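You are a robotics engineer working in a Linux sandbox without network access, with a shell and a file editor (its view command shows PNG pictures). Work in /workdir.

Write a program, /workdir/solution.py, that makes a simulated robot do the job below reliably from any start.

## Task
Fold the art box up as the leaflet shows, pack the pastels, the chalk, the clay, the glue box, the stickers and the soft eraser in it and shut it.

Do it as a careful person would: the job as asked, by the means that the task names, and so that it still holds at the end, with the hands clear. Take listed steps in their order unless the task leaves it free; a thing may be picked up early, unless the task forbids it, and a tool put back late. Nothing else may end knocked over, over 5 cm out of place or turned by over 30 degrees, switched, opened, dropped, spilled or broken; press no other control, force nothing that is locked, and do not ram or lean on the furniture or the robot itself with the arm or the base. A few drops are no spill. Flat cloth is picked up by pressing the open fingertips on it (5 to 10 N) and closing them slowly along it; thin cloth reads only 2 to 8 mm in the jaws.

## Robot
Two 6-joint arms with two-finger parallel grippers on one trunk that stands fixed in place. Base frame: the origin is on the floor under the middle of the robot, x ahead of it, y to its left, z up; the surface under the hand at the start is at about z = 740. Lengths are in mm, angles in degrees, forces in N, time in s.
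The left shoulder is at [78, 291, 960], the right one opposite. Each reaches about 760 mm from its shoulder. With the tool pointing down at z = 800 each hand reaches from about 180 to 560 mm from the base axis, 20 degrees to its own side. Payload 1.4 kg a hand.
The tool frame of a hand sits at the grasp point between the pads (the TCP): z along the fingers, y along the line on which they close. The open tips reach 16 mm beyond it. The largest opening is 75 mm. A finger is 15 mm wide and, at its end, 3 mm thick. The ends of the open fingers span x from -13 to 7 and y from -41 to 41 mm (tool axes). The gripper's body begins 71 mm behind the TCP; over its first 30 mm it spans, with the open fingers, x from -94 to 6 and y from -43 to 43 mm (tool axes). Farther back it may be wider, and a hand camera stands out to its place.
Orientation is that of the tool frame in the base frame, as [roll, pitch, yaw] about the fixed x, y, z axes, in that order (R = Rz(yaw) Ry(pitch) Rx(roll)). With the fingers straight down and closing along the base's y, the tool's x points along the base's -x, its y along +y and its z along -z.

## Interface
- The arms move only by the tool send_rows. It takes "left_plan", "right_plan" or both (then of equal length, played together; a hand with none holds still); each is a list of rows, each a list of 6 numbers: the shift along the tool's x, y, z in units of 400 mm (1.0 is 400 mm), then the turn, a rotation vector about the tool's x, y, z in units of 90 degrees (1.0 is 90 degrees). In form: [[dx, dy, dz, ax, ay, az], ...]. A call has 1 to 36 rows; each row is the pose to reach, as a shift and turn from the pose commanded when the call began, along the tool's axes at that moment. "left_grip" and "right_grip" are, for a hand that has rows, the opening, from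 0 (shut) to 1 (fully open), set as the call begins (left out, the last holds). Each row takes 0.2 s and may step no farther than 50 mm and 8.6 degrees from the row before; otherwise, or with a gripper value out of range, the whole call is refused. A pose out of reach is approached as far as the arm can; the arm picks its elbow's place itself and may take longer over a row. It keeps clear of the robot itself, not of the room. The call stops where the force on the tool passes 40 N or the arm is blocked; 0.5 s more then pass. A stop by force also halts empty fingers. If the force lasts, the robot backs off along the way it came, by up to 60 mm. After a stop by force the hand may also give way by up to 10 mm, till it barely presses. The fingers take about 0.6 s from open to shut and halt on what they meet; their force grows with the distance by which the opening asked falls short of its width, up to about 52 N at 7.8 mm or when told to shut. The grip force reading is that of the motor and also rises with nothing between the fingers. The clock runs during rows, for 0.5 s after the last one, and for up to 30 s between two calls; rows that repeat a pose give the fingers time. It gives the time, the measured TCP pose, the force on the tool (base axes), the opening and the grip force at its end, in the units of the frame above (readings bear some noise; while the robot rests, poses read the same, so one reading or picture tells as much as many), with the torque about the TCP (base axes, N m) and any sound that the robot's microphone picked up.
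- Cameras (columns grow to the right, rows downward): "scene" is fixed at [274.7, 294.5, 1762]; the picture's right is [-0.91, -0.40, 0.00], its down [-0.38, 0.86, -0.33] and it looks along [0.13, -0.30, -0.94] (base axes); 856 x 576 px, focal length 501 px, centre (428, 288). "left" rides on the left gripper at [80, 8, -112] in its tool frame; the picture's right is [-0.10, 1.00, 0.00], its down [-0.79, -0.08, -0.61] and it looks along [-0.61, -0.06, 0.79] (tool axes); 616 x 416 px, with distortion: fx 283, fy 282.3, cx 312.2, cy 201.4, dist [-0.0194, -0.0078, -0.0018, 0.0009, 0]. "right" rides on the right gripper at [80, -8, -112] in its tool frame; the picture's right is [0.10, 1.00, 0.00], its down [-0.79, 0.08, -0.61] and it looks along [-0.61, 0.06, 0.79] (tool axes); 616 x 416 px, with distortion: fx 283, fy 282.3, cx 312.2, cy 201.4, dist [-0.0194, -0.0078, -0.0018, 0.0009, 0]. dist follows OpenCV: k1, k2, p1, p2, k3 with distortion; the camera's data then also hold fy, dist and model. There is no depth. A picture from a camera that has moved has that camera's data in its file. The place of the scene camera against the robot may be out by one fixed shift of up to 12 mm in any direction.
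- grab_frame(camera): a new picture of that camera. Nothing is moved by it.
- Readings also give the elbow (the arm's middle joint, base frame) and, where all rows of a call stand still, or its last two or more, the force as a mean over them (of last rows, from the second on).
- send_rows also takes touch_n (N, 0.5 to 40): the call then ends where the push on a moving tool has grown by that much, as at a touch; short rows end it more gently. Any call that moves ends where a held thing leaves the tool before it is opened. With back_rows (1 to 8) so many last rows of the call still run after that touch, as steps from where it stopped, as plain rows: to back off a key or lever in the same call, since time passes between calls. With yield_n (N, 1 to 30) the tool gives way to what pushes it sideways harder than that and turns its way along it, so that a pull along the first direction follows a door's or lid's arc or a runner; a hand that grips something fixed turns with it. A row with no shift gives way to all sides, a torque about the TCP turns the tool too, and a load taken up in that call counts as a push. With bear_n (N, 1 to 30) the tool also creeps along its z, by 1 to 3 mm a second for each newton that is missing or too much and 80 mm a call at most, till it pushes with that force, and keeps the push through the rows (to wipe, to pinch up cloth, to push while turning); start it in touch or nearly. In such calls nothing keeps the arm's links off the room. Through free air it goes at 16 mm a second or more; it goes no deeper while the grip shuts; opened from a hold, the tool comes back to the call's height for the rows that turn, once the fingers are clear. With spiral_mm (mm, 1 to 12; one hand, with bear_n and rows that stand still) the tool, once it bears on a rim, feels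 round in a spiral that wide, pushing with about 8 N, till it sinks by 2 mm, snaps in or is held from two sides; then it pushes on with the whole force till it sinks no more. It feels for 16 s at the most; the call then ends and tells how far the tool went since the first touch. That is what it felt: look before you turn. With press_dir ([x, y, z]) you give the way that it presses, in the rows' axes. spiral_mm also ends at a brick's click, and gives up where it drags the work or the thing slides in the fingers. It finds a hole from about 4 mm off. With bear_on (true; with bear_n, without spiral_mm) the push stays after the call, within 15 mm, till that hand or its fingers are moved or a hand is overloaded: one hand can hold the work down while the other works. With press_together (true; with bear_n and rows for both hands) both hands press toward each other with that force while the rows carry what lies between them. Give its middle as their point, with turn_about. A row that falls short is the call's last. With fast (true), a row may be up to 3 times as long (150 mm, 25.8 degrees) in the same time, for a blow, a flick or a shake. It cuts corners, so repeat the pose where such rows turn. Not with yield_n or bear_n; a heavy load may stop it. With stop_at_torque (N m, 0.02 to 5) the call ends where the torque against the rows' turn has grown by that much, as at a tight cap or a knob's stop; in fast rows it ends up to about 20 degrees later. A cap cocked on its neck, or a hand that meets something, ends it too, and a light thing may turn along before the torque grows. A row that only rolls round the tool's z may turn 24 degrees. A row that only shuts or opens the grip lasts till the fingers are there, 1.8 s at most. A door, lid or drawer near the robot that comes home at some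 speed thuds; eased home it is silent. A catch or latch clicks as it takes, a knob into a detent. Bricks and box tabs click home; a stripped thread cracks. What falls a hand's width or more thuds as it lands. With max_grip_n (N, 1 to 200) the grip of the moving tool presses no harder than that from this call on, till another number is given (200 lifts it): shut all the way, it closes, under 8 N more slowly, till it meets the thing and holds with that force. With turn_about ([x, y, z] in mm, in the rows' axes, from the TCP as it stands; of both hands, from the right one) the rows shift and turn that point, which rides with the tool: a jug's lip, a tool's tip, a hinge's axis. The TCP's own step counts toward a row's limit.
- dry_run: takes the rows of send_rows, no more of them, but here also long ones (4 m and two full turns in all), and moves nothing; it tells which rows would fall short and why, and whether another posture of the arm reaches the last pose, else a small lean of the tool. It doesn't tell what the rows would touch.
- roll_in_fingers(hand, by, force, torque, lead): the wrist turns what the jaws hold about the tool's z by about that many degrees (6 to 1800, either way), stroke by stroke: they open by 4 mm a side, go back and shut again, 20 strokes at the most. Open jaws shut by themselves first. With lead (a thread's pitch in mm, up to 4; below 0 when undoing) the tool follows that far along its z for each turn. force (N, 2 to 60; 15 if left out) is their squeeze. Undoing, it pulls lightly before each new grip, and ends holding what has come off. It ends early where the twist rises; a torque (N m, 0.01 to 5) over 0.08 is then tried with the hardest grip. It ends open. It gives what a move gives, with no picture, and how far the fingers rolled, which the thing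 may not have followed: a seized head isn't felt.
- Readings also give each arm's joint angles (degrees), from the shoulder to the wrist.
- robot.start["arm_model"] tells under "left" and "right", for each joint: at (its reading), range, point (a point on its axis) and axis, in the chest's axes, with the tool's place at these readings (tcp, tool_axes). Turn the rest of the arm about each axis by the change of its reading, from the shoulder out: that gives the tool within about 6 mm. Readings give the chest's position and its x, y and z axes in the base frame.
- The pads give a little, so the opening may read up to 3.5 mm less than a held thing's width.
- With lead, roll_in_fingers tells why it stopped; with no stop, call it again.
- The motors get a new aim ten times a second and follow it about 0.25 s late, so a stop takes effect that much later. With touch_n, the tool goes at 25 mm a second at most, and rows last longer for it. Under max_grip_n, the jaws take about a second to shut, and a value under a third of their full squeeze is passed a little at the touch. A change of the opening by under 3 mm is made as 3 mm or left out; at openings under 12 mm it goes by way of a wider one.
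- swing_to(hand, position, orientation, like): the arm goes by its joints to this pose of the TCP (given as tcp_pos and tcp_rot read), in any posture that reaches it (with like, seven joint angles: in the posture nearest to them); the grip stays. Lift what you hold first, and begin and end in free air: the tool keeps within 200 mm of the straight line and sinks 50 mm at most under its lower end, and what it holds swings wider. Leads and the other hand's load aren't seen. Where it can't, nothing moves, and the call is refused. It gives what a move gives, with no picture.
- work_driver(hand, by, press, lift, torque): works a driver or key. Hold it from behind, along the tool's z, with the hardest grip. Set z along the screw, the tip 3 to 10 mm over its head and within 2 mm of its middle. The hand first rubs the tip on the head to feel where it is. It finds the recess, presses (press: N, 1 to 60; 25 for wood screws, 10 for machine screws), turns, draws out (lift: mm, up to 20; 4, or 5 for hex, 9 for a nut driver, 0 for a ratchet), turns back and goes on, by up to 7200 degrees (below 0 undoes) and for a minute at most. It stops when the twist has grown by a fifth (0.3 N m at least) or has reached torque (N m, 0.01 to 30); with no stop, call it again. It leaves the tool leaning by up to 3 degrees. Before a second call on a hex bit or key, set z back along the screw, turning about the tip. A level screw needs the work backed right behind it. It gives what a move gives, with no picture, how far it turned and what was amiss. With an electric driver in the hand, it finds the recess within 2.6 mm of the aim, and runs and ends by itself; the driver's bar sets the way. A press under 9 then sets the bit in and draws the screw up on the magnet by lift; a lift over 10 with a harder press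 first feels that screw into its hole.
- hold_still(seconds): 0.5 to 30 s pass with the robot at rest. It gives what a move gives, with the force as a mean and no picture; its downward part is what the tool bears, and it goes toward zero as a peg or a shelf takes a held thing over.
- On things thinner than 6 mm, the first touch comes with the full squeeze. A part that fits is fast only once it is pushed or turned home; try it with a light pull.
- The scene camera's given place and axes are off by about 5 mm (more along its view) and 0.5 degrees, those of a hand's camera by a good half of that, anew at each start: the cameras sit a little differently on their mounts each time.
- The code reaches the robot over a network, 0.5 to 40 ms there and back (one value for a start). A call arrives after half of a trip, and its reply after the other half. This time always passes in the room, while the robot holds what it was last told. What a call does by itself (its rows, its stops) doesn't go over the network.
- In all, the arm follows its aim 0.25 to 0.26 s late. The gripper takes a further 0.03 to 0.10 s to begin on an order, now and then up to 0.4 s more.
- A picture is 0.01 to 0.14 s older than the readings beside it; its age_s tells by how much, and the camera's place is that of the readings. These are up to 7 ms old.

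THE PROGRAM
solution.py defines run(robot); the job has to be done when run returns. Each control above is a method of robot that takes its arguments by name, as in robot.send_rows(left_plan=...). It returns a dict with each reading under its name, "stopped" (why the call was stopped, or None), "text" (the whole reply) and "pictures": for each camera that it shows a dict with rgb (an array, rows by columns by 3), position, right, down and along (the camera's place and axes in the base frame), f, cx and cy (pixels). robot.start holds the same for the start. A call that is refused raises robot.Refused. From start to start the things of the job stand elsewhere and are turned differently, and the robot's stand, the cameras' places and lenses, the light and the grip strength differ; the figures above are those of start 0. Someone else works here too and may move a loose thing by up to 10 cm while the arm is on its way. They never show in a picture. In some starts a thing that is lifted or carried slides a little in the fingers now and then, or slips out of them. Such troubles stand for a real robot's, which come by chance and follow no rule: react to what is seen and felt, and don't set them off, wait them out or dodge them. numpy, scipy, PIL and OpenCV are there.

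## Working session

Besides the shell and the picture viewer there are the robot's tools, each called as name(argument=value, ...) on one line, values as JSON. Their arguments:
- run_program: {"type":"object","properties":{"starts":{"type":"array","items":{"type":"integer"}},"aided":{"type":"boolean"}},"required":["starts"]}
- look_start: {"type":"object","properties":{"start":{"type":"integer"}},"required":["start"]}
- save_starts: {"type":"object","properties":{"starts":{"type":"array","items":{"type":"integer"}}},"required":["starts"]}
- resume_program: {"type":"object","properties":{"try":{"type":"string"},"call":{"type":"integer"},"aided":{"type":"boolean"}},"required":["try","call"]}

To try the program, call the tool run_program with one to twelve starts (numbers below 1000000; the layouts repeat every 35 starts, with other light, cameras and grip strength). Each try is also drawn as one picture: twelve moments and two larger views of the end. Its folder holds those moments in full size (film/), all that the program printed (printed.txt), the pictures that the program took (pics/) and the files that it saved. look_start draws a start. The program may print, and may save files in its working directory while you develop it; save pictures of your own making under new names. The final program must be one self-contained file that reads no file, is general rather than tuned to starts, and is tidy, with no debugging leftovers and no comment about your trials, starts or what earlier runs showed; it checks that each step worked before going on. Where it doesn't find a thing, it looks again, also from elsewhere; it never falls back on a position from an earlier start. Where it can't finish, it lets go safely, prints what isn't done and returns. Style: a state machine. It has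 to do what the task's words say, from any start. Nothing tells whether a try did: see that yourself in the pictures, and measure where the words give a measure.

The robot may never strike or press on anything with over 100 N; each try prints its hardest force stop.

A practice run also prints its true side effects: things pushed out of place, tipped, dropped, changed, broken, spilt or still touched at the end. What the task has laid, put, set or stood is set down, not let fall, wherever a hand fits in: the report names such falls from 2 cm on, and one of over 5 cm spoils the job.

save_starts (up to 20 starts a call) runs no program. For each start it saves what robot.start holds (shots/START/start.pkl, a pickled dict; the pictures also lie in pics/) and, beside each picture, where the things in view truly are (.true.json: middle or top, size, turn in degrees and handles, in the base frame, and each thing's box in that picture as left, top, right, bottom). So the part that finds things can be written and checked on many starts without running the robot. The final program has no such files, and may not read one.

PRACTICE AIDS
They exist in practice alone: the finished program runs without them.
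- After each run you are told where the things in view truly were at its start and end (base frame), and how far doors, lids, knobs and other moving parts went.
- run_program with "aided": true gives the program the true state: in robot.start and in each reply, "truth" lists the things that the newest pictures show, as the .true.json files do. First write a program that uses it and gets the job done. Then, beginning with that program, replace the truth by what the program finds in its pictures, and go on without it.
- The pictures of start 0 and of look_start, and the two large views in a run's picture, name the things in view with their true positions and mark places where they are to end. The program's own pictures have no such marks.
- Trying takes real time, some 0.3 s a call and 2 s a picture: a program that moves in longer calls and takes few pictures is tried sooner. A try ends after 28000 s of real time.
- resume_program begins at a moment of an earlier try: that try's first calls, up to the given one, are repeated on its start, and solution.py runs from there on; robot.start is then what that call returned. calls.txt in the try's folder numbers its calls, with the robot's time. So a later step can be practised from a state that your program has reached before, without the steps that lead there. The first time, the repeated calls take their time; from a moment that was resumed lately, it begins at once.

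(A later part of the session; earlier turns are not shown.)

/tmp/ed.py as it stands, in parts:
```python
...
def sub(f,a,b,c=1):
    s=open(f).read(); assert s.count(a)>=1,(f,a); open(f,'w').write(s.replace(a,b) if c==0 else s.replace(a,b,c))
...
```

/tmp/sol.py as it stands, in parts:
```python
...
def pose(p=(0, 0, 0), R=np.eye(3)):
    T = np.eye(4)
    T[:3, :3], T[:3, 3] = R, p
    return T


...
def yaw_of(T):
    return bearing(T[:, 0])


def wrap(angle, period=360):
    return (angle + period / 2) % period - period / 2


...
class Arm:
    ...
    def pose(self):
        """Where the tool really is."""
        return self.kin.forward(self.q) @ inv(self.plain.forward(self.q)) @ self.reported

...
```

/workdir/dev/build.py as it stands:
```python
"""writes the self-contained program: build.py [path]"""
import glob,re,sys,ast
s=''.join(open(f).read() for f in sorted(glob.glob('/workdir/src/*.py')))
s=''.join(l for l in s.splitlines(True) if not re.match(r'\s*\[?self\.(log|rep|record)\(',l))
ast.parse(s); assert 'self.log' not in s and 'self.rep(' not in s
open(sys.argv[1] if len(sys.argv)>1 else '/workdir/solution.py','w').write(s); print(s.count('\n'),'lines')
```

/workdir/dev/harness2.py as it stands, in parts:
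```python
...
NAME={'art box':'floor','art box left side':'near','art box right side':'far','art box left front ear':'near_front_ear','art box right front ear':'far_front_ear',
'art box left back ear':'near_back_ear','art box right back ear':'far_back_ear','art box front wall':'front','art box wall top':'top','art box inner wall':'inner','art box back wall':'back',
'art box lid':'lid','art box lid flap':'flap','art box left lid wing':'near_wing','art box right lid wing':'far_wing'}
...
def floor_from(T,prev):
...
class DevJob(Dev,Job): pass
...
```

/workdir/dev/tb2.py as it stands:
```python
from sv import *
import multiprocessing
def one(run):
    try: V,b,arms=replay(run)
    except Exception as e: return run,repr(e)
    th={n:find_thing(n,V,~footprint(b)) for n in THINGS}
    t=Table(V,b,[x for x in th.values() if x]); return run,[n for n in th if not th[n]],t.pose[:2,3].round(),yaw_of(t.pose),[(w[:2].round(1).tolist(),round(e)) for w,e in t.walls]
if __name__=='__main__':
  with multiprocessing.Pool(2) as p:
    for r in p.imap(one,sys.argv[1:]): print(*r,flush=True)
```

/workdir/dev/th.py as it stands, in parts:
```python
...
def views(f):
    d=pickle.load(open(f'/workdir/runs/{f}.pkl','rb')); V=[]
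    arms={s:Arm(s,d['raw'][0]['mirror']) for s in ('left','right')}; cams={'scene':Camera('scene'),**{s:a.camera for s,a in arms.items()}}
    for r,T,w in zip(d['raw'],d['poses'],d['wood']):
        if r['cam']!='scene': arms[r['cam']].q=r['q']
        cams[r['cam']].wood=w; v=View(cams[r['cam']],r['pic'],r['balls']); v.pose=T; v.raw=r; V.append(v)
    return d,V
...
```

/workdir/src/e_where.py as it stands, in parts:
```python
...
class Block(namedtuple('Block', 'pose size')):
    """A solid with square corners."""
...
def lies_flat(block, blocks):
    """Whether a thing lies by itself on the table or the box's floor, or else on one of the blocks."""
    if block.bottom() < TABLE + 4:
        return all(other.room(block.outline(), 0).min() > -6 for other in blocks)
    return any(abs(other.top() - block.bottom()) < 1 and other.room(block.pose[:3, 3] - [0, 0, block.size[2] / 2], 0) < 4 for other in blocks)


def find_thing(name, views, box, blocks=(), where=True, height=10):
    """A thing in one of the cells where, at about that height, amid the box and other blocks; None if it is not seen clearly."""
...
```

```bash
cd /workdir; cat src/k_job.py
```

```text
# ---------------------------------------------------------------- the job

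WORK_PLACE, PACKING_PLACE = on_table(408, -50, -20), on_table(380, -20, 10)  # where both arms reach best

# what each thing is to lie on, or where it is to lie in the box (x, y, yaw)
PACKING = {'pastels': (-35, 30, 0), 'chalk': 'pastels', 'clay': (-35, -35, 0), 'glue box': (49, 0, 90),
           'stickers': 'glue box', 'soft eraser': 'clay'}

SIDES = dict(near=(0, 110), far=(0, 110))
FRONT_EARS = dict(far_front_ear=(-60, 120), near_front_ear=(-60, 120))
BACK_EARS = dict(near_back_ear=(-60, 120), far_back_ear=(-60, 120))
FRONT = dict(front=(0, 95), top=(0, 90), inner=(0, 100))
LID = dict(back=(0, 92), lid=(0, 95), flap=(-10, 110), near_wing=(0, 110), far_wing=(0, 110))

# For each state: how often it may be entered, the state to go on with after trouble in it, the creases that
# have to be measured again then, and what is left undone if the job ends in it.
State = namedtuple('State', 'patience fallback creases undone')
UNFOLDED, UNSHUT = 'the box is not folded up, nothing is packed and it is not shut', 'the box is not shut'
STATES = {
    'survey': State(4, 'survey', {}, UNFOLDED),
    'plan_work': State(5, 'plan_work', {}, UNFOLDED),
    'drag_blank': State(14, 'plan_work', {}, UNFOLDED),
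    'hook_side': State(5, 'drag_blank', SIDES, UNFOLDED),
    'carry_blank': State(5, 'drag_blank', SIDES, UNFOLDED),
    'raise_sides': State(10, 'raise_sides', SIDES, UNFOLDED),
    'front_ears': State(16, 'front_ears', FRONT_EARS, UNFOLDED),
    'raise_front': State(6, 'front_ears', {'front': (0, 80), **FRONT_EARS}, UNFOLDED),
    'roll_front': State(4, 'roll_front', FRONT, UNFOLDED),
    'lock_front': State(4, 'roll_front', FRONT, UNFOLDED),
    'back_ears': State(10, 'back_ears', BACK_EARS, UNFOLDED),
    'raise_lid': State(4, 'raise_lid', LID, UNFOLDED),
    'fold_wings': State(20, 'fold_wings', LID, UNFOLDED),
    'fold_flap': State(8, 'fold_flap', LID, UNFOLDED),
    'set_box': State(6, 'set_box', LID, UNSHUT),
    'pack': State(24, 'pack', {}, UNSHUT),
    'lower_lid': State(4, 'fold_wings', LID, UNSHUT),
    'tuck_flap': State(4, 'check_lid', LID, UNSHUT),
    'press_lid': State(4, 'check_lid', LID, UNSHUT),
    'check_lid': State(8, 'fold_wings', LID, UNSHUT),
    'recover': State(20, None, {}, None),
}


class Job(Mover):
    """The job as a state machine: each state is a method that gives the name of the next."""

    def __init__(self, robot):
        super().__init__(robot)
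        self.visits, self.working = Counter(), 'survey'

    def step(self, state):
        """Runs a state and gives the next one, or None at the end."""
        self.visits[state] += 1
        self.working = self.working if state == 'recover' else state
        if self.visits[state] > STATES[state].patience:
            return self.give_up()
        try:
            return getattr(self, state)()
        except (Trouble, self.robot.Refused) as trouble:
            print(f'{state}: {trouble}')
            return 'recover'

    def free_hands(self):
        self.hold, self.pressing = None, False
        loads = [self.let_go(arm) for arm in (self.right, self.left)]
        for arm in (self.right, self.left, self.right):
            with contextlib.suppress(NoWay):
                self.rest(arm)
        return [load.name for load in loads if load]

    def recover(self):
        """Frees the hands after trouble and looks how things stand."""
        state, dropped = STATES[self.working], self.free_hands()
        if self.working == 'survey':
            self.reset(1)
            return 'survey'
        self.look(2.5 * ON_TABLE, **state.creases)
        if state.creases:
            self.inspect(self.left if self.locked else self.right, **state.creases)
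        for name in dropped:
            self.find_again(name, looks=2)
        return state.fallback

    def give_up(self):
        with contextlib.suppress(Trouble, self.robot.Refused):
            self.free_hands()
        print(f'Not done: {STATES[self.working].undone}.')
        if STATES[self.working].undone == UNSHUT and self.unpacked():
            print(f'Not packed: {", ".join(self.unpacked())}.')

    def in_the_way(self, floors):
        """The things that the box would meet in these places."""
        rim = np.vstack([rim_of(self.box.but(floor))[::3] for floor in floors])
        return [name for name in THINGS if name in self.blocks and self.blocks[name].room(rim, 0).min() < 14]

    def work_places(self, along):
        """The places for making the tray, with the front wall hooked there: (worth, place, things in the way, along)."""
        table, choices = self.table, tray_ways(along)
        places = np.array([on_table(*p) for p in itertools.product(range(385, 476, 15), range(-178, 63, 16), range(-40, -9, 5))])
        slack = self.left.solve(places[:, None] @ np.array(carry_path(np.eye(4), np.eye(4))))[1].min(1)
        for ways in choices:
            places, slack = places[slack > 2], slack[slack > 2]
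            slack = np.minimum(slack, np.max([self.right.solve(places[:, None] @ poses_of(way.path))[1].min(1) for way in ways], 0))
        hand = self.right.kin.hand(HOOK_OPENING)
        swept = np.vstack([np.c_[app(T, hand[:, :3]), hand[:, 3]] for ways in choices[:4] for T in poses_of(ways[0].path)])
        low, rim = swept[swept[:, 2] - swept[:, 3] < 30], rim_of(placed(self.box))[::3]
        things = {name: block for name, block in self.blocks.items() if name in THINGS}
        for place, worth in zip(places[slack > 2], np.minimum(slack[slack > 2], 7)):
            dragged = np.vstack([app(blend(self.box.floor, place, part), rim) for part in (0.25, 0.5, 0.75, 1)])
            room = min(table.room(dragged[-len(rim):], -10).min(),
                       table.depth(app(place, [(-10, -87, 0), (-10, 87, 0), (along - 20, -215, 0)])).min())
            overhang = max(-table.depth(app(place, [(-101, -87, 0), (-101, 87, 0)])).min(), 0)
            rooms = {name: min(block.room(dragged, 0).min(), block.room(app(place, low[:, :3]), low[:, 3]).min() + 8)
                     for name, block in things.items()}
            crowded = [name for name in rooms if rooms[name] < 22]
            if room > 12:
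                room = min([room, 36] + [rooms[name] for name in rooms if name not in crowded])
                worth += room / 6 - overhang / 10 - along / 30 - gap(place, WORK_PLACE) @ [0.04, 0.2] - 4 * len(crowded)
                yield worth, place, crowded, along

    def plan_work(self):
        """Chooses where the tray is to be made, and clears that place."""
        places = sorted((option for along in FRONT_HOOKS for option in self.work_places(along)), key=lambda option: -option[0])
        for worth, self.place, crowded, self.along in places[:120]:
            cleared = copy.copy(self)
            cleared.box = self.box.but(self.place)
            cleared.blocks = {name: block for name, block in self.blocks.items() if name not in crowded}
            if cleared.can_hook() and all(cleared.best_way(self.right, ways) for ways in tray_ways(self.along)[::-1]):
                self.log('work', round(worth, 1), self.place[:2, 3], round(yaw_of(self.place)), crowded, self.along)
                self.clear_away(crowded)
                return 'drag_blank'
        raise Trouble('there is no room to fold the box')

    def clear_away(self, names, floors=()):
        """Puts things aside, out of the box's way through these places and to its work place."""
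        floors = [*floors, *(blend(self.box.floor, self.place, part) for part in np.linspace(0, 1, 5)), self.place @ pose([0, -70, 0])]
        for name in names:
            self.park(name, [self.box.but(floor) for floor in floors])

    def can_hook(self):
        return (self.margin(self.left, carry_path(self.box.floor, self.place), 20, skip=[*PANELS, 'partner']).min() > 4
                and self.best_way(self.right, far_press_ways()) is not None)

    def drag_blank(self):
        """Draws the flat blank to its work place."""
        for arm in (self.left, self.right):
            self.rest(arm)
        self.look(2.5 * ON_TABLE)
        if (gap(self.box.floor, self.place) < [30, 7]).all() and self.can_hook():
            return 'hook_side'
        floors, poses = self.plan_drag(self.place)
        self.log('drag', len(floors), len(poses), floors[-1][:2, 3].round(), round(yaw_of(floors[-1])))
        if self.in_the_way(floors[1:]):
            self.clear_away(self.in_the_way(floors[1:]), floors)
        else:
            self.drag_box(floors, poses, min(7 + self.visits['drag_blank'], 12))
        return 'drag_blank'

    def hook_side(self):
        """The right hand holds the far side down; the left takes the near side and turns the blank up, which creases both."""
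        left, right = self.left, self.right
        self.hold_down(right, self.choose(right, far_press_ways()).path, 0)
        if self.box.angles['near'] < 38:
            self.hook(left, SIDE_HOOK)
            self.go({left: left.pose @ CENTRING}, {left: 0}, stride=5, wait=4, max_grip_n=200)
        else:
            self.slip_over(left, self.box['near'] @ SIDE_GRIP)
            self.grip(left, 0, max_grip_n=200)
            self.follow(left, [Box(about_far(turn), {'near': angle})['near'] @ SIDE_GRIP for turn, angle in ((10, 48), (23, 26))], stride=10)
        self.rep('side', left)
        if left.opening < 1:
            raise Trouble('the near side is not in the jaws')
        grip = inv(self.box.floor) @ left.pose
        self.follow(left, [turned_up(grip, turn) for turn in (7, 14, 21, 27)], wait=1)
        self.follow(left, [turned_up(grip, turn) for turn in (21, 14, 9)])
        self.lift_off(right, 30)
        flat = self.box.but(far=22, near=25)
        self.box = flat.but(flat.floor @ about_far(30))
        self.rest(right)
        self.box = flat
        return 'carry_blank'

    def carry_blank(self):
        """Sets the blank down in its place and folds the near side over."""
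        left, path = self.left, carry_path(self.box.floor, self.place @ pose([-9, 0, 0]))
        self.go({left: path[0]})
        self.go({left: path[1:6]}, turn=5, wait=1)
        self.go({left: path[6:9]}, wait=1)
        self.go({left: path[9:-1]}, wait=1)
        self.grip(left, 30, 4)
        self.box = self.box.but(self.place, near=60, far=18)
        self.go({left: path[-1]})
        self.approach(left, FLOOR_PRESS, 60)
        self.inspect(self.right, 2.5 * ON_TABLE, near=(30, 90), far=(0, 40))
        return 'raise_sides' if self.box.angles['far'] > 8 and self.box.angles['near'] > 40 else 'drag_blank'

    def raise_sides(self):
        self.hold_floor(self.place)
        side = next((side for side in ('far', 'near') if self.box.angles[side] < 80), None)
        if side is None:
            return 'front_ears'
        way, back = side_push_paths(self.box, side)
        self.approach(self.right, way, 40)
        self.follow(self.right, way[1], wait=1)
        self.follow(self.right, way[2:], stride=8, wait=2)
        self.follow(self.right, back, stride=8)
        self.box = self.box.but(**{side: 89, side + '_front_ear': -38, side + '_back_ear': -38})
        self.inspect(self.right, **{side: (20, 110), side + '_front_ear': (-60, 10)})
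        return 'raise_sides'

    def front_ears(self):
        self.hold_floor(self.place)
        ear = next((ear for ear in ('far_front_ear', 'near_front_ear') if self.box.angles[ear] < 72), None)
        if ear is None:
            return 'raise_front'
        self.fold(self.right, ear, ear_ways(self.box, ear), dwell=30)
        self.inspect(self.right, **{ear: (-40, 120)})
        return 'front_ears'

    def raise_front(self):
        self.hold_floor(self.place)
        path = front_hook_path(self.along)
        self.hook(self.right, path)
        self.follow(self.right, [pose(shift) @ path[-1].pose for shift in ([0, -25, 0], [0, -50, 40])], stride=10)
        self.box = self.box.but(front=44)
        self.inspect(self.right, front=(0, 80))
        return 'roll_front' if self.box.angles['front'] > 25 else 'raise_front'

    def roll_front(self):
        self.hold_floor(self.place)
        right, paths = self.right, roll_paths(self.box)
        self.approach(right, paths[0][0], 60)
        self.follow(right, paths[0][0][1])
        self.follow(right, paths[0][0][2:], stride=10)
        for path, opening in paths[1:]:
            self.follow(right, path, opening, stride=8)
        return 'lock_front'

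    def lock_front(self):
        """Squeezes the inner wall upright, so that its tabs find their slots, and presses them home."""
        right, self.heard = self.right, ''
        self.follow(right, [clamp_step(29, -13, 3, -78), clamp_step(29, -5, 3, -81)], 0, turn=2, wait=2, max_grip_n=200)
        self.follow(right, clamp_step(29), 0, turn=3, wait=4, max_grip_n=6)
        self.follow(right, clamp_step(36, 0, 14), stride=6, wait=1)
        self.rep('slid', right)
        y = app(inv(self.box.floor) @ right.pose, TIP)[1] + 1
        self.follow(right, [clamp_step(30, y=y - 1), clamp_step(-12, y=y)], 16, wait=1, max_grip_n=200)
        self.follow(right, clamp_step(-10, y=y), 0, wait=3)
        self.follow(right, [clamp_step(-2, 0, force, y) for force in (4, 25)], stride=8, wait=2)
        self.rep('pressed', right)
        self.follow(right, [clamp_step(-2, y=y), clamp_step(-50, y=y)])
        self.box = self.box.but(front=90, top=85, inner=95, near=90, far=90, near_front_ear=90, far_front_ear=90)
        if 'click' not in self.heard:
            raise Trouble('the tabs have not clicked home')
        self.locked = True
        return 'back_ears'

    def back_ears(self):
        self.hold_front()
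        ear = next((ear for ear in ('near_back_ear', 'far_back_ear') if self.box.angles[ear] < 75), None)
        if ear is None:
            return 'raise_lid'
        self.sweep(self.left, self.choose(self.left, sweep_ways(self.box, ear)))
        self.box = self.box.but(**{ear: 92})
        self.inspect(self.left, **{ear: (-40, 120)})
        return 'back_ears'

    def raise_lid(self):
        self.hold_front()
        box = placed(self.box).but(back=0)
        courses = [(-abs(flap) / 10, course(box.but(tilted(box.floor, 14), back=-3), dict(back=92, flap=flap), dict(back=30, flap=0), box.floor))
                   for flap in (0, -10, 10)]
        self.fold(self.left, 'flap', [fold_way('flap', grip, *c) for grip in FLAP_GRIPS for c in courses])
        self.inspect(self.left, back=(0, 60))
        return 'fold_wings' if self.box.angles['back'] > 15 else 'raise_lid'

    def fold_wings(self):
        self.hold_front()
        wing = next((wing for wing in ('near_wing', 'far_wing') if self.box.angles[wing] < 81), None)
        if wing is None:
            return 'fold_flap'
        box, way = placed(self.box), 1 if wing == 'far_wing' else -1
        grips = [pinch(36, 48 * way, slant * way, camera) for slant in (45, 60, 80) for camera in (1, -1)]
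        courses = [(end / 10 - 6 * (end < 157) - abs(last - 40) / 10,
                    course(box, {'back': last, 'flap': -12 * (end > 150), wing: end}, {'back': 30, 'flap': 0, wing: let_go_at(end)}))
                   for last in (25, 47, 70) for end in ((157, 110, 90) if box.angles[wing] < 40 else (157, 152))]
        self.fold(self.left, wing, [fold_way(wing, grip, *c) for grip in grips for c in courses], dwell=30)
        self.inspect(self.left, back=(5, 60), **{wing: (0, 110)})
        return 'fold_wings'

    def fold_flap(self):
        self.hold_front()
        courses = [((end - 150) / 3 + last / 10, course(placed(self.box), dict(back=last, flap=end), dict(back=30, flap=let_go_at(end))))
                   for end in (150, 140, 130, 120) for last in (10, 20, 35)]
        self.fold(self.left, 'flap', [fold_way('flap', grip, *c) for grip in FLAP_GRIPS for c in courses])
        self.inspect(self.left, back=(5, 60), flap=(0, 110))
        return 'set_box' if self.box.angles['flap'] > 55 else 'fold_flap'

    def set_box(self):
        """Slides the box to where both hands reach into it and it can be shut."""
        if self.unpacked():
            self.hold_front()
            self.choose(self.left, closing_ways(self.box), PACKING_PLACE)
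        return 'pack'

    def slots(self, name):
        """The places (worth, pose) in the box for a thing: its own, or if that is taken any that is free."""
        block, slot, floor = self.blocks[name], PACKING[name], self.box.floor @ pose([0, 0, CARD / 2])
        others = {key: other for key, other in self.blocks.items() if key != name and key in THINGS}
        tops = {key: other.pose @ pose([0, 0, other.size[2] / 2]) for key, other in others.items() if self.packed(key)}
        own = [tops[slot]] if slot in tops else [] if slot in THINGS else [floor @ pose([*slot[:2], 0], Rz(slot[2]))]
        spare = [floor @ pose([x, y, 0], Rz(yaw)) for x, y, yaw in itertools.product(range(-70, 71, 10), range(-50, 61, 10), (0, 90))]
        for bases in (own, [*tops.values(), *spare]):
            laid = [Block(base @ pose([0, 0, block.size[2] / 2]), block.size) for base in bases]
            free = [spot.pose for spot in laid if self.inside(spot)
                    and all(other.room(spot.outline(), 0).min() > 3 for other in others.values())]
            if free:
                break
        return [(0, T @ pose(R=Rz(yaw))) for T in free[::len(free) // 30 + 1] for yaw in range(0, 360, 90 if name == 'stickers' else 180)]

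    def inside(self, block):
        """Whether a thing lies in the box, under its rim and clear of where the wings and the flap go."""
        corners = app(inv(self.box.floor), block.corners())
        return ((corners > [-94, -74, -5]) & (corners < [94, 87, 49])).all()

    def packed(self, name):
        return name in self.blocks and self.inside(self.blocks[name])

    def unpacked(self):
        return [name for name in PACKING if not self.packed(name)]

    def pack(self):
        """Packs one thing: if there is one, one that can be picked up as it lies."""
        self.release_front()
        self.look()
        for name in THINGS.keys() - self.blocks.keys():
            with contextlib.suppress(Trouble):
                self.find_again(name)
        names = [name for name in self.unpacked() if name in self.blocks]
        if not names:
            return self.give_up() if self.unpacked() else 'lower_lid'
        options = [(name, self.slots(name)) for name in names if PACKING[name] not in names]
        for name, slots in sorted(options, key=lambda option: not self.plan_move(*option)):
            if self.move_thing(name, slots):
                return 'pack'
        self.park(names[self.visits['pack'] % len(names)], [self.box])
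        return 'pack'

    def lower_lid(self):
        """Pushes the lid over till its wings are in the box and its flap lies on the right hand's inner finger."""
        left, right, raised = self.left, self.right, 2 + len(LID_RAISING)
        self.rest(left)
        self.hold_front()
        self.closing = path = self.choose(left, closing_ways(self.box)).path
        self.approach(left, path, 0)
        self.follow(left, path[1], wait=1)
        self.follow(left, path[2:raised], stride=12, wait=20)
        self.grip(right, HORN_OPENING)
        self.hold, horn = None, horn_step(HORN_LEANS[0], 8, 1.5, 5)
        self.follow(right, [clamp_step(12), horn_step(HORN_LEANS[0], 6), horn], stride=8, wait=1)
        self.follow_both(path[raised:raised + len(LID_LOWERING)], horn, stride=8, wait=1)
        self.box = self.box.but(back=90, lid=62)
        self.look(back=(60, 92), lid=(20, 95))
        if self.box.angles['lid'] < 54:
            raise Trouble('the lid does not come down')
        return 'tuck_flap'

    def tuck_flap(self):
        """Stands the shoehorn up, so that the flap slides down it into the box as the lid is pushed on."""
        self.follow(self.right, [horn_step(lean) for lean in HORN_LEANS], turn=4, wait=1)
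        self.follow(self.left, self.closing[-1 - len(LID_TUCKING):-1], stride=5, wait=2)
        self.box = self.box.but(lid=82, flap=100)
        self.look(lid=(45, 95))
        self.rep('tucked', self.left)
        if self.box.angles['lid'] < 74:
            raise Trouble('the flap does not go in')
        return 'press_lid'

    def press_lid(self):
        """Draws the shoehorn out and presses the lid home."""
        left, (far, steep) = self.left, HORN_LEANS
        T, out = inv(self.box.floor) @ left.pose, horn_step(far).pose
        home = up(T, 55 - app(T, TIP)[2])
        self.follow_both(Step(up(T, -8), (0, 0, -7)), [horn_step((far + steep) / 2), out, out @ pose([0, 0, -35])],
                         {self.right: HORN_OPENING + 5}, stride=8, turn=6)
        self.rep('out', left)
        self.follow(left, Step(home, (0, 0, -9)), stride=6, wait=25)
        self.rep('pressed', left)
        self.box = self.box.but(lid=90, flap=90)
        self.follow(left, [home, up(home, 15)], stride=3)
        self.lift_off(left)
        return 'check_lid'

    def check_lid(self):
        """Looks whether the lid stays shut with the hands clear, and presses it again if it stands ajar."""
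        self.inspect(self.right, back=(60, 92), lid=(20, 100))
        for arm in (self.right, self.left):
            self.rest(arm)
        ajar = 180 - self.box.angles['back'] - self.box.angles['lid']
        if ajar < 4:
            print('The box is folded up, packed and shut.')
            return None
        if ajar > 17:
            raise Trouble('the lid has come open')
        T = up(lid_step(self.box, 0, 90, 90, 130, 2, 20, 0).pose, -1)
        self.hold_down(self.left, [Step(up(T, 75)), Step(up(T, 45)), Step(T), Step(T, 12 * DOWN)], 0)
        self.follow(self.left, Step(T, 12 * DOWN), wait=25)
        self.follow(self.left, [T, up(T, 15), up(T, 60)], stride=3)
        return 'check_lid'


def run(robot):
    job, state = Job(robot), 'survey'
    while state:
        state = job.step(state)
```

```bash
cd /workdir/dev; cat harness2.py mk2.py lib.py th.py ed.py; cat tb2.py; cat l.sh t.sh
```

```text
"""development only: truth-based look, checkpoints, snapshots"""
from lib import *
import re,glob,os,json,traceback
CAL25={'left':[0.24,0.26,0.29,-0.64,1.06,-2.56],'right':[0.29,-0.18,0.8,-1.46,0.75,2.89]}
LOG=[None]
def log(*a):
    if LOG[0] is None: LOG[0]=open('log.txt','w')
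    print(*a,file=LOG[0],flush=True)
NAME={'art box':'floor','art box left side':'near','art box right side':'far','art box left front ear':'near_front_ear','art box right front ear':'far_front_ear',
'art box left back ear':'near_back_ear','art box right back ear':'far_back_ear','art box front wall':'front','art box wall top':'top','art box inner wall':'inner','art box back wall':'back',
'art box lid':'lid','art box lid flap':'flap','art box left lid wing':'near_wing','art box right lid wing':'far_wing'}
SHORT={n:''.join(w[0] for w in n.split('_')) if '_' in n else n for n in PANELS}
class Count:
    def __init__(s,r,n): s.r=r; s.n=n; s.last=n; s.start=r.start; s.Refused=r.Refused
    def __getattr__(s,k):
        f=getattr(s.r,k)
        def g(**a):
            o=f(**a); s.n+=1
            if k!='grab_frame': s.last=s.n
            return o
        return g
def floor_from(T,prev):
    b=T.get('art box')
    if not b: return prev
    B=on_table(*b['centre'][:2],b['yaw']); P=[((0,0),b['centre'][:2])]
    if b['tilt']>2: return None
    for n,t in T.items():
        k=NAME.get(n)
        if k in('near','far','front','back'): P.append((PANELS[k].hinge,t['pivot'][:2]))
        if k=='lid' and 'art box back wall' in T: P.append(((0,86.6+53.1*cos(T['art box back wall']['now'])),t['pivot'][:2]))
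        if k=='flap' and 'art box back wall' in T and 'art box lid' in T:
            a=T['art box back wall']['now']; P.append(((0,86.6+53.1*cos(a)+163.1*cos(a+T['art box lid']['now'])),t['pivot'][:2]))
    if len(P)<3: return B
    a=np.array([complex(*p[0]) for p in P]); c=np.array([complex(*p[1]) for p in P]); z=np.sum((c-c.mean())*np.conj(a-a.mean())); z/=abs(z); o=c.mean()-z*a.mean()
    return on_table(o.real,o.imag,np.degrees(np.angle(z)))
def mirror_truth(T,m):
    if m==1 or not T: return T or []
    out=[]
    for t in T:
        t=dict(t); t['name']=t['name'].replace('left','@').replace('right','left').replace('@','right')
        for k in ('centre','pivot'):
            if k in t: t[k]=[t[k][0],-t[k][1],t[k][2]]
        if 'yaw' in t: t['yaw']=wrap(180-t['yaw'])
        out.append(t)
    return out
class Dev:
    log=staticmethod(log); mock=False
    def note(s,r):
        super().note(r); s.t=r['time_s']
        extra=[l for l in r.get('text','').split('\n') if l and not re.match(r'(left|right)_[a-z_ ]+: |chest|time_s|head pan|(left|right) joints allow',l)]
        if extra: log('   >>',extra)
        return r
    def go(s,paths,openings=(),**k):
        for a,p in paths.items():
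            m=s.margin(a,[x.pose for x in steps(p)],dict(openings).get(a,a.opening),skip=PANELS).min()
            if m<3-6*(a.load is not None): log('  CLOSE',a.side,round(m),app(inv(s.box.floor)@steps(p)[-1].pose,TIP))
        return super().go(paths,openings,**k)
    def play(s,commands,*a,**k):
        super().play(commands,*a,**k)
        for arm in commands:
            g=gap(arm.command,arm.reported)
            if not s.mock and g[0]>15 and not s.touching(arm): log('  OFF',arm.side,g,'call',s.robot.n,arm.q,arm.plain.inverse(arm.command)[0])
    def touching(s,arm): return gap(arm.goal,arm.pose)[0]<12
    def route(s,a,*k):
        r=super().route(a,*k)
        if r[1]<0: log('  route',a.side,round(r[1]))
        return r
    def snap(s,tag,views=None,note=''):
        if s.mock: return
        views=views or [s.see(c) for c in (s.scene,s.left.camera,s.right.camera)]
        seen={t['name']:t for v in views for t in v.raw['truth']}; ims=[]
        for v in views:
            im=np.ascontiguousarray(v.raw['pic']['rgb'][:,:,::-1]); px=visible_edges(s.box,v).pixels if note else np.zeros((0,2))
            if not v.camera.arm:
                p=app(s.box.floor,[0,50,30]); u=v.project(p); k=v.focal[0]/np.linalg.norm(p-v.pose[:3,3])*1.0
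                im=cv2.warpAffine(im,np.array([[1/k,0,308-u[0]/k],[0,1/k,208-u[1]/k]]),(616,416),flags=cv2.INTER_CUBIC); px=(px-u)/k+[308,208]
            for p in px: cv2.circle(im,tuple((p*16).astype(int)),14,(0,0,255),-1,cv2.LINE_AA,4)
            ims.append(im)
        im=np.hstack(ims); cv2.putText(im,f'{s.n} {tag}',(5,25),0,.8,(0,0,255),2); cv2.imwrite(f'snap_{s.n:02d}.png',im)
        ang={NAME[n]:t['now'] for n,t in seen.items() if 'now' in t and n in NAME}; b=seen.get('art box'); Bt=floor_from(seen,None)
        if note: pickle.dump(dict(raw=[v.raw for v in views],before=s.before,box=s.box,cal={c.name:(c.mount,c.wood,c.arm and c.arm.kin.errors) for c in (s.scene,s.left.camera,s.right.camera)}),open(f'snap_{s.n:02d}.pkl','wb'))
        e='' if Bt is None else untwist(inv(s.shift@Bt)@s.box.floor)[[0,1,5]]
        log('SNAP',s.n,tag,note,s.box.floor[:2,3].round(),round(yaw_of(s.box.floor)),'err',e,'tilt',b and b['tilt'],' '.join(f"{SHORT[n]}={v:.0f}"+(f"/{ang[n]:.0f}" if n in ang and abs(ang[n]-v)>2.5 else '' if n in ang else '?') for n,v in s.box.angles.items() if n in tag.split() or abs(ang.get(n,v)-v)>2.5)); s.n+=1
    def look(s,*a,**k):
        if s.mock: return
        s.before=(s.box,a,k); super().look(*a,**k); s.snap(' '.join(k) or 'look',s.views,f'{borne_out(s.box,s.views):.2f}')
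    def inspect(s,arm,*a,**k):
        if s.mock: return s.face_panels(arm,k)
        return super().inspect(arm,*a,**k)
    def hover(s,arm,T,o):
        if s.mock: s.see=lambda c:None
        return super().hover(arm,T,o)
    def find_again(s,name,views=(),looks=0):
        if s.mock: return looks and s.face_thing(min((s.left,s.right),key=lambda a:gap(a.pose,s.blocks[name].pose)[0]),name)
        super().find_again(name,views,looks)
    def found(s,name,views,b):
        t={t['name']:t for v in views for t in v.raw['truth']}.get(name)
        pickle.dump(dict(raw=[v.raw for v in views],poses=[v.pose for v in views],wood=[v.camera.wood for v in views],name=name,box=s.box,blocks=s.things(name),before=s.blocks.get(name),shift=s.shift),open(f'thing_{s.robot.n:03d}.pkl','wb'))
        if t and b: log('  found',name,b.pose[:3,3],'err',b.pose[:3,3]-app(s.shift,t['centre']),round(wrap(yaw_of(b.pose)-t['yaw'],90 if name=='stickers' else 180)),b.size,'tilt',t.get('tilt'),'views',len(views))
    def rep(s,tag,a,off=TIP):
        T=a.pose; B=s.box.floor; log(f'  {tag}: {a.side[0]} tip',app(inv(B)@T,off),'err',B[:3,:3].T@(app(T,off)-app(a.goal,off)),np.degrees(B[:3,:3].T@logr(T[:3,:3]@a.goal[:3,:3].T)),'F',B[:3,:3].T@a.force,'w',a.opening)
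    def see(s,cam):
        balls=[a.kin.balls(a.q,a.opening) for a in (s.left,s.right)]; balls=[np.concatenate(p) for p in zip(*balls)]
        g=s.robot.grab_frame(camera=cam.name); p=g['pictures'][cam.name]; p=p if s.mirror==1 else reflected(p); v=View(cam,p,balls)
        v.raw=dict(cam=cam.arm.side if cam.arm else 'scene',pic=p,balls=balls,q=v.q,truth=mirror_truth(g.get('truth'),s.mirror),mirror=s.mirror,arms={a.side:(a.q,a.reported,a.command,a.opening) for a in (s.left,s.right)}); return v
    def recover(s):
        if s.mock: raise RuntimeError('recover')
        return super().recover()
    def record(s,views): pickle.dump([v.raw for v in views],open('views.pkl','wb'))
    def survey(s):
        r=super().survey()
        if r!='survey':
            import shots; n=int(os.getcwd().split('start')[-1]); T={t['name']:t for t in mirror_truth(list(shots.truth(n%35).values()),s.mirror)}; b=T['art box']; s.shift=s.box.floor@inv(floor_from(T,None))
            log('blank',s.box.floor[:2,3],round(yaw_of(s.box.floor),1),'err',s.box.floor[:2,3]-b['centre'][:2],round(wrap(yaw_of(s.box.floor)-b['yaw']),1),'offsets',s.left.kin.errors,s.right.kin.errors)
            log('things',[(k[:4],(*(s.blocks[k].pose[:2,3]-T[k]['centre'][:2]).round().astype(int).tolist(),round(wrap(yaw_of(s.blocks[k].pose)-T[k]['yaw'],90 if k=='stickers' else 180)),s.blocks[k].size[2]) if k in s.blocks and k in T else k in s.blocks) for k in THINGS])
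            log('table',s.table.pose[:2,3],round(yaw_of(s.table.pose),1),s.table.walls)
        return r
class DevJob(Dev,Job): pass
def launch(robot,stop=None,cls=DevJob):
    t=robot.start.get('time_s',0); ck=None; mock=type(robot).__name__=='Mock'
    if t>0:
        best=min(glob.glob('/workdir/runs/*/k2_*.pkl'),key=lambda f:(round(abs(float(f.split('_')[-1][:-4])-t),1),-os.path.getmtime(f)))
        ck=pickle.load(open(best,'rb')); log('resume',best,t)
    if ck is None:
        j=cls(Count(robot,0)); state=getattr(j,'first','survey')
    else:
        j=cls.__new__(cls); j.__dict__.update(visits=Counter(),working='survey'); j.__dict__.update(ck['d']); j.robot=Count(robot,ck['n']); state=ck['state']
    j.n=0; j.mock=mock; robot_job[0]=j
    import lib; lib.print=lambda *a:log('PRINT',*a)
    try:
        while state and state!=stop:
            t0=time.process_time()
            state=j.step(state) if state in STATES else getattr(j,state)()
            if not mock: pickle.dump(dict(d={k:v for k,v in j.__dict__.items() if k not in('robot','views','see')},n=j.robot.last,state=state),open(f'k2_{state}_{j.t:.2f}.pkl','wb'))
            log(f'== {state} at call {j.robot.last}, {j.t:.0f} s, cpu {time.process_time()-t0:.1f}')
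            if j.visits['recover']>MAXREC: break
    except Exception:
        log(''.join(traceback.format_exc().splitlines(True)[3:]))
        if mock: raise
MAXREC=5
robot_job=[None]
"""mk2.py stop [from] [run]: offline reach check from a checkpoint, then write the dev stub"""
import sys,os,glob,pickle,traceback
from harness2 import *
import shots
class Mock:
    Refused=Exception
    def __init__(s): s.start={}; s.t=0; s.w={}
    def swing_to(s,**k): return dict(stopped=None,text='',time_s=s.t)
    def hold_still(s,seconds): s.t+=seconds; return dict(stopped=None,text="",time_s=s.t)
    def send_rows(s,**k):
        r=dict(stopped=None,text='heard: click')
        for n in ('left','right'):
            if n+'_grip' in k: s.w[n]=max(k[n+'_grip']*75,2 if k.get('max_grip_n')!=GRIP_FORCE else 0)
        s.t+=.2*len(k.get('left_plan') or k['right_plan'])+.5; r['time_s']=s.t; return r
class MockJob(DevJob):
    def check_lid(s): return None
    def note(s,r):
        if 'left_tcp_pos' in r: return super().note(r)
        for a in (s.left,s.right): a.q=a.kin.inverse(a.goal)[0]; a.reported=a.plain.forward(a.q); a.opening=s.robot.r.w.get(a.name,a.opening)
        s.t=r['time_s']; s.heard+='click'; return r
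    def plan_move(s,*a):
        r=super().plan_move(*a); s.width=r and r[1].width; return r
    def grip(s,arm,o,*a,**k):
        super().grip(arm,o,*a,**k)
        if k.get('max_grip_n')==GRIP_FORCE: arm.opening=s.robot.r.w[arm.name]=s.width
        elif o==0 and k: arm.opening=s.robot.r.w[arm.name]=9
def brief(f='log.txt'): return ''.join(l for l in open(f) if not l.startswith('  ') or any(k in l for k in ('CLOSE','route')))
if __name__=='__main__':
    stop=sys.argv[1] if len(sys.argv)>1 and sys.argv[1]!='-' else None
    open('/workdir/solution.py','w').write(f"import sys; sys.path.insert(0,'/workdir/dev')\nfrom harness2 import *\ndef run(robot): launch(robot,{stop!r})\n")
    if len(sys.argv)>2:
        m=Mock(); os.makedirs('/tmp/mock',exist_ok=True); os.chdir('/tmp/mock')
        f=max(glob.glob(f'/workdir/runs/{sys.argv[3] if len(sys.argv)>3 else "*"}/k2_{sys.argv[2]}_*.pkl'),key=os.path.getmtime); ck=pickle.load(open(f,'rb')); os.utime(f)
        print('resume',f.split('/')[3],'call',ck['n']); m.start['time_s']=m.t=ck['d']['t']
        try: launch(m,stop,MockJob); print(brief(),'mock ok')
        except Exception: print(open('log.txt').read()[-1500:])
"""development: all source parts in one namespace"""
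import glob as _g, pickle, time
for _f in sorted(_g.glob('/workdir/src/*.py')): exec(compile(open(_f).read(),_f,'exec'))
np.set_printoptions(precision=1,suppress=True,linewidth=200)
"""th.py RUN/thing_N ...: the pictures of a search for a thing, with its colour mask"""
from ck import *
def views(f):
    d=pickle.load(open(f'/workdir/runs/{f}.pkl','rb')); V=[]
    arms={s:Arm(s,d['raw'][0]['mirror']) for s in ('left','right')}; cams={'scene':Camera('scene'),**{s:a.camera for s,a in arms.items()}}
    for r,T,w in zip(d['raw'],d['poses'],d['wood']):
        if r['cam']!='scene': arms[r['cam']].q=r['q']
        cams[r['cam']].wood=w; v=View(cams[r['cam']],r['pic'],r['balls']); v.pose=T; v.raw=r; V.append(v)
    return d,V
def crop(v,im,p,half=130,size=400):
    u=v.project(p); k=v.focal[0]/np.linalg.norm(p-v.pose[:3,3])*half*2/size
    return cv2.warpAffine(im,np.array([[1/k,0,size/2-u[0]/k],[0,1/k,size/2-u[1]/k]]),(size,size),flags=cv2.INTER_CUBIC)
if __name__=='__main__':
    rows=[]
    for f in sys.argv[1:]:
        d,V=views(f); t={t['name']:t for v in V for t in v.raw['truth']}[d['name']]; row=[]; print(f,d['name'],len(V),t)
        for v in V[:2]:
            im=np.ascontiguousarray(v.raw['pic']['rgb'][:,:,::-1]); m=coloured(v,d['name']); im2=im//3; im2[m>0]=255; im2[v.free<.5]//=2
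            row+=[crop(v,i,np.array(t['centre'])) for i in (im,im2)]
        rows.append(np.hstack(row))
    cv2.imwrite('/tmp/a.png',np.vstack(rows))
import re,os
os.chdir('/workdir')
def sub(f,a,b,c=1):
    s=open(f).read(); assert s.count(a)>=1,(f,a); open(f,'w').write(s.replace(a,b) if c==0 else s.replace(a,b,c))
def between(f,a,b,new):
    s=open(f).read(); i=s.index(a); k=s.index(b,i) if b else len(s); open(f,'w').write(s[:i]+new+s[k:])
A,B,C,D,ET,EW,F,H,I,W,K=['src/'+n+'.py' for n in 'a_math b_arm c_box d_view e_track e_where f_body h_moves i_survey j_work k_job'.split()]
from sv import *
def one(run):
    try: V,b,arms=replay(run)
    except Exception as e: return run,repr(e)
    th={n:find_thing(n,V,~footprint(b)) for n in THINGS}
    t=Table(V,b,[x for x in th.values() if x]); return run,[n for n in th if not th[n]],t.pose[:2,3].round(),yaw_of(t.pose),[(w[:2].round(1).tolist(),round(e)) for w,e in t.walls]
if __name__=='__main__':
  with multiprocessing.Pool(2) as p:
    for r in p.imap(one,sys.argv[1:]): print(*r,flush=True)
d=$(ls -d /workdir/runs/${1:-}* | sort | tail -1); echo $d; cut -c1-${2:-230} $d/log.txt
# t.sh RUN N starts...: the last N log lines without traceback
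r=$1; n=$2; shift; shift
for s in "$@"; do echo "--- $s"; grep -v -E '^( {4,}[^ >]|  File|Traceback|lib.Trouble)' /workdir/runs/${r}_start$s/log.txt | tail -$n | cut -c1-210; done
```

```bash
cd /workdir/dev; cat all.py mock.py ck.py shots.py; ls ../runs | wc -l; du -sh ../runs; df -h /workdir | tail -1; ls /tmp/sv /tmp/fake 2>/dev/null | head -80
```

```text
"""all.py stop [starts]: mock runs from the fake surveys"""
from mk2 import *
import harness2,multiprocessing,io
import lib; lib.print=lambda *a:None
def one(n):
    harness2.LOG[0]=io.StringIO(); j=MockJob.__new__(MockJob); j.__dict__.update(pickle.load(open(f'/tmp/fake/{n}.pkl','rb'))); j.robot=Count(Mock(),0); j.visits=Counter(); j.working='survey'; state='plan_work'; t=time.process_time()
    try:
        k=0
        while state and state!=sys.argv[1] and k<55: k+=1; j.visits[state]+=1; log(f'[{state}]'); state=getattr(j,state)()
    except Trouble as e: log('FAIL',e)
    except Exception: log(traceback.format_exc()[-700:])
    L=[l.strip() for l in harness2.LOG[0].getvalue().split('\n') if l and (not l.startswith('  ') or 'CLOSE' in l and int(l.split()[2])<0 or 'route' in l and int(l.split()[2])<-8)]
    return f'{n} ({time.process_time()-t:.0f}s) '+' '.join(l for l,m in zip(L,L[1:]+['[']) if not(l[0]=='[' and m[0]=='['))
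with multiprocessing.Pool(2) as p:
    for r in p.imap(one,[int(a) for a in sys.argv[2:]] or range(35)): print(r,flush=True)
from base import *
import sys,json,importlib,os
class Mock:
    class Refused(Exception): pass
    def __init__(s,n):
        s.start=pickle.load(open(f'/workdir/shots/{n}/start.pkl','rb')); s.truth=json.load(open(f'/workdir/shots/{n}/pics/000_scene.true.json'))['things']
        s.start['truth']=s.truth; s.r=dict(s.start); s.r['text']=''
        s.T={h:pose(s.start[h+'_tcp_pos'],rpy(s.start[h+'_tcp_rot'])) for h in('left','right')}; s.K={h:Kin(s.start,h) for h in s.T}
    def rep(s):
        for h,T in s.T.items():
            q,m=s.K[h].ik(T); s.r[h+'_tcp_pos']=T[:3,3]; s.r[h+'_tcp_rot']=torpy(T[:3,:3]); s.r[h+'_joint angles']=np.insert(q,2,0)
        return dict(s.r)
    def swing_to(s,hand,position,orientation,like=None): s.T[hand]=pose(position,rpy(orientation)); return s.rep()
    def send_rows(s,**k):
        for h in s.T:
            if h+'_plan' in k:
                for r in k[h+'_plan']:
                    G=s.T[h]@pose(np.array(r[:3])*400,rotv(np.array(r[3:])*np.pi/2)); q,m=s.K[h].ik(G)
                    if m<0: print('row out of reach',h,q)
                if h+'_grip' in k: s.r[h+'_grip_width']=k[h+'_grip']*75
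                s.T[h]=G; s.r['time_s']+=len(k[h+'_plan'])*.2
        return s.rep()
    def hold_still(s,seconds): return s.rep()
    def grab_frame(s,camera): return dict(pictures=s.start['pictures'],truth=s.truth)
if __name__=='__main__':
    os.makedirs('/tmp/mock',exist_ok=True); os.chdir('/tmp/mock')
    try: importlib.import_module(sys.argv[1]).run(Mock(int(sys.argv[2]) if len(sys.argv)>2 else 25)); print('mock ok')
    except Exception as e:
        import traceback; print(''.join(traceback.format_exc().splitlines(True)[3:7])); print(open('log.txt').read()[-300:])
    open('/workdir/solution.py','w').write(f"import sys; sys.path.insert(0,'/workdir/dev')\nfrom {sys.argv[1]} import run\n")
import sys; sys.path.insert(0,'/workdir/dev')
from mk2 import *
import harness2,io
harness2.LOG[0]=io.StringIO()
def load(run,state,k=0):
    f=sorted(glob.glob(f'/workdir/runs/{run}/k2_{state}_*.pkl'),key=lambda f:float(f.split('_')[-1][:-4]))[k]; ck=pickle.load(open(f,'rb'))
    j=MockJob.__new__(MockJob); j.__dict__.update(ck['d']); j.robot=Count(Mock(),ck['n']); j.mock=True
    for a in (j.left,j.right): a.__dict__.setdefault('holding',False)
    return j
if __name__=='__main__':
  for s in (18,14,0,2,13,25,32):
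    j=load(f'058_start{s}','front_ears'); w,place,way=j.best_way(j.right,ear_ways(j.box,'far_front_ear'))
    out=[]
    for k in (9,11,12,13):
        T=place@way.path[k].pose; q=j.right.solve(T)[0]; c,r=j.right.kin.balls(q,3); c2,r2=j.left.kin.balls(j.left.q,60)
        D=np.linalg.norm(c[:,None]-c2,axis=-1)-r[:,None]-r2; a,b=np.unravel_index(D.argmin(),D.shape)
        tr=j.table.room(c,r); out.append((k,round(D.min()),int(a),int(b),round(tr.min()),int(tr.argmin())))
    print(s,round(w),out,q, app(inv(place),c[40]))
import pickle,json
def start(s): return pickle.load(open(f'/workdir/shots/{s}/start.pkl','rb'))
def truth(s):
    T={}
    for c in ('scene','left','right'):
        t=json.load(open(f'/workdir/shots/{s}/pics/000_{c}.true.json'))
        for x in (t if isinstance(t,list) else t['things']): T[x['name']]=x
    return T
99
28G	../runs
/dev/vda        252G   31G   51G  38% /
/tmp/fake:
0.pkl
1.pkl
10.pkl
11.pkl
12.pkl
13.pkl
14.pkl
15.pkl
16.pkl
17.pkl
18.pkl
19.pkl
2.pkl
20.pkl
21.pkl
22.pkl
23.pkl
24.pkl
25.pkl
26.pkl
27.pkl
28.pkl
29.pkl
3.pkl
30.pkl
31.pkl
32.pkl
33.pkl
34.pkl
4.pkl
5.pkl
6.pkl
7.pkl
8.pkl
9.pkl
pack1.pkl

/tmp/sv:
058_start0.pkl
058_start13.pkl
058_start14.pkl
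058_start18.pkl
058_start2.pkl
058_start22.pkl
058_start25.pkl
058_start3.pkl
058_start30.pkl
058_start32.pkl
058_start5.pkl
058_start6.pkl
060_start0.pkl
060_start10.pkl
060_start3.pkl
060_start33.pkl
062_start1.pkl
062_start11.pkl
062_start16.pkl
062_start19.pkl
062_start21.pkl
062_start24.pkl
062_start30.pkl
062_start33.pkl
062_start34.pkl
062_start5.pkl
062_start8.pkl
062_start9.pkl
```

```bash
cd /workdir; du -sh runs/062_start1 runs/058_start0; cd runs/062_start1; du -sh pics film; ls | sed 's/_[0-9.]*\.\(pkl\|png\)$//' | sort | uniq -c | sort -rn | head -8; du -ch k2_* | tail -1; du -ch snap_*.pkl | tail -1;  du -ch thing_* | tail -1; cat ../../dev/sv.py; ls ../*/thing_*.pkl | cut -d/ -f2 | uniq -c
```

```text
1.2G	runs/062_start1
885M	runs/058_start0
79M	pics
3.1M	film
     78 snap
     12 thing
      7 k2_pack
      5 k2_fold_wings
      4 k2_front_ears
      3 k2_raise_sides
      3 k2_drag_blank
      3 k2_back_ears
845M	total
114M	total
26M	total
"""sv.py RUN: replays the survey's pictures"""
from ck import *
def replay(run):
    raw=pickle.load(open(f'/workdir/runs/{run}/views.pkl','rb'))
    arms={s:Arm(s,raw[0]['mirror']) for s in ('left','right')}; cams={'scene':Camera('scene'),**{s:a.camera for s,a in arms.items()}}; V=[]
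    for r in raw:
        if r['cam']!='scene': arms[r['cam']].q=r['q']
        V.append(View(cams[r['cam']],r['pic'],r['balls'])); V[-1].raw=r
    b=find_blank(V[:14]); b=calibrate(b,V,2)[0]
    return V,b,arms
def sheet(V,extra=None,cols=4,out='/tmp/a.png'):
    ims=[]
    for k,v in enumerate(V):
        im=np.ascontiguousarray(v.raw['pic']['rgb'][:,:,::-1]); im[v.free<.5]//=2
        if extra: extra(v,im)
        im=cv2.resize(im,(462,312),interpolation=cv2.INTER_AREA); cv2.putText(im,str(k),(5,20),0,.7,(0,0,255),2); ims.append(im)
    while len(ims)%cols: ims.append(ims[0]*0)
    cv2.imwrite(out,np.vstack([np.hstack(ims[i:i+cols]) for i in range(0,len(ims),cols)]))
      1 046_start1
      4 046_start12
      6 049_start1
     12 053_start1
     16 058_start0
     14 058_start13
     12 058_start14
     12 058_start2
      2 058_start22
     14 058_start25
      2 058_start3
     24 058_start30
     18 058_start32
      2 058_start5
      4 060_start0
      2 060_start10
      2 060_start3
     12 062_start1
     13 062_start11
      4 062_start16
     22 062_start19
     18 062_start21
     13 062_start30
     11 062_start33
     16 062_start34
     27 062_start8
     18 062_start9
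```

```bash
cd /workdir; for d in runs/0[0-5]*_start* runs/060_* runs/061_*; do rm -f $d/k2_*.pkl; done; du -sh runs
cd dev; python3 - <<'E'
from ed import *
sub('dev/build.py','(log|rep|record)','(log|rep|record|found)')
sub('dev/harness2.py','class DevJob(Dev,Job): pass',"class DevJob(Dev,Job): pass\nView.__getstate__=lambda v:{k:x for k,x in v.__dict__.items() if k not in('blue','hue','card','blank','raw')}")
E
cd /workdir/dev; cat > treg.py <<'E'
"""treg.py [RUN/thing_N ...]: the thing finder on saved searches"""
from th import *
import multiprocessing
def truth_blocks(T,but):
    out=[]
    for n,t in T.items():
        if n in THINGS and n!=but:
            out.append(Block(pose(t['centre'],Rz(t['yaw'])),THINGS[n].size))
    return out
def one(f):
    d,V=views(f); T={t['name']:t for v in V for t in v.raw['truth']}; name=d['name']; t=T.get(name)
    if t is None: return f,name,'not in truth',None
    if 'box' in d: box,blocks,sh=d['box'],d['blocks'],d['shift']
    else:
        fl=floor_from(T,None)
        if fl is None: return f,name,'no box',None
        box=Box(fl,{NAME[n]:x['now'] for n,x in T.items() if 'now' in x and n in NAME}); blocks=truth_blocks(T,name); sh=np.eye(4)
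    c=np.array(t['centre']); t0=time.process_time()
    near=np.linalg.norm(GRID-c[:2],axis=-1)<160
    b=find_thing(name,V,box,blocks,near,c[2]-TABLE)
    if b is None: return f,name,len(V),'NONE',c
    e=b.pose[:3,3]-app(sh,c); a=wrap(yaw_of(b.pose)-t['yaw'],90 if name=='stickers' else 180)
    bad=np.linalg.norm(e[:2])>8 or abs(a)>6 or abs(e[2])>4 or b.size!=THINGS[name].size
    return f,name,len(V),'BAD' if bad else 'ok',e,round(a),b.size,t.get('tilt'),lies_flat(b,blocks),round(time.process_time()-t0,1)
if __name__=='__main__':
    fs=sys.argv[1:] or sorted(f[14:-4] for f in glob.glob('/workdir/runs/*/thing_*.pkl'))
    E=[];ts=[]
    with multiprocessing.Pool(2) as p:
        for r in p.imap(one,fs):
            if r[3]=='ok': E.append([*r[4],r[5]]); ts.append(r[-1])
            if r[3]!='ok' or len(fs)<20 or not r[-2]: print(*r,flush=True)
    print(len(E),'of',len(fs),'ok; mean',np.mean(E,0),'sd',np.std(E,0),'cpu',np.mean(ts),max(ts))
E
time python3 treg.py 062_start8/thing_440 062_start8/thing_481 062_start8/thing_095 062_start8/thing_548 062_start8/thing_578
```

```text
17G	runs
062_start8/thing_440 pastels 2 NONE [334. -15. 751.]
062_start8/thing_481 clay 2 ok [ 0.2  4.9 -0.2] 1 (75, 30, 18) 0 True 0.2
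062_start8/thing_095 soft eraser 3 BAD [ 3.1 -1.6  0. ] 12 (60, 26, 16) 0 True 0.1
062_start8/thing_548 stickers 2 ok [-2.6 -2.4 -0.2] 5 (50, 50, 20) 0 True 0.2
062_start8/thing_578 soft eraser 2 NONE [412.  16. 781.]
2 of 5 ok; mean [-1.2  1.3 -0.2  3. ] sd [1.4 3.7 0.  2. ] cpu 0.2 0.2
real	0m1.251s
user	0m1.519s
sys	0m0.198s
```

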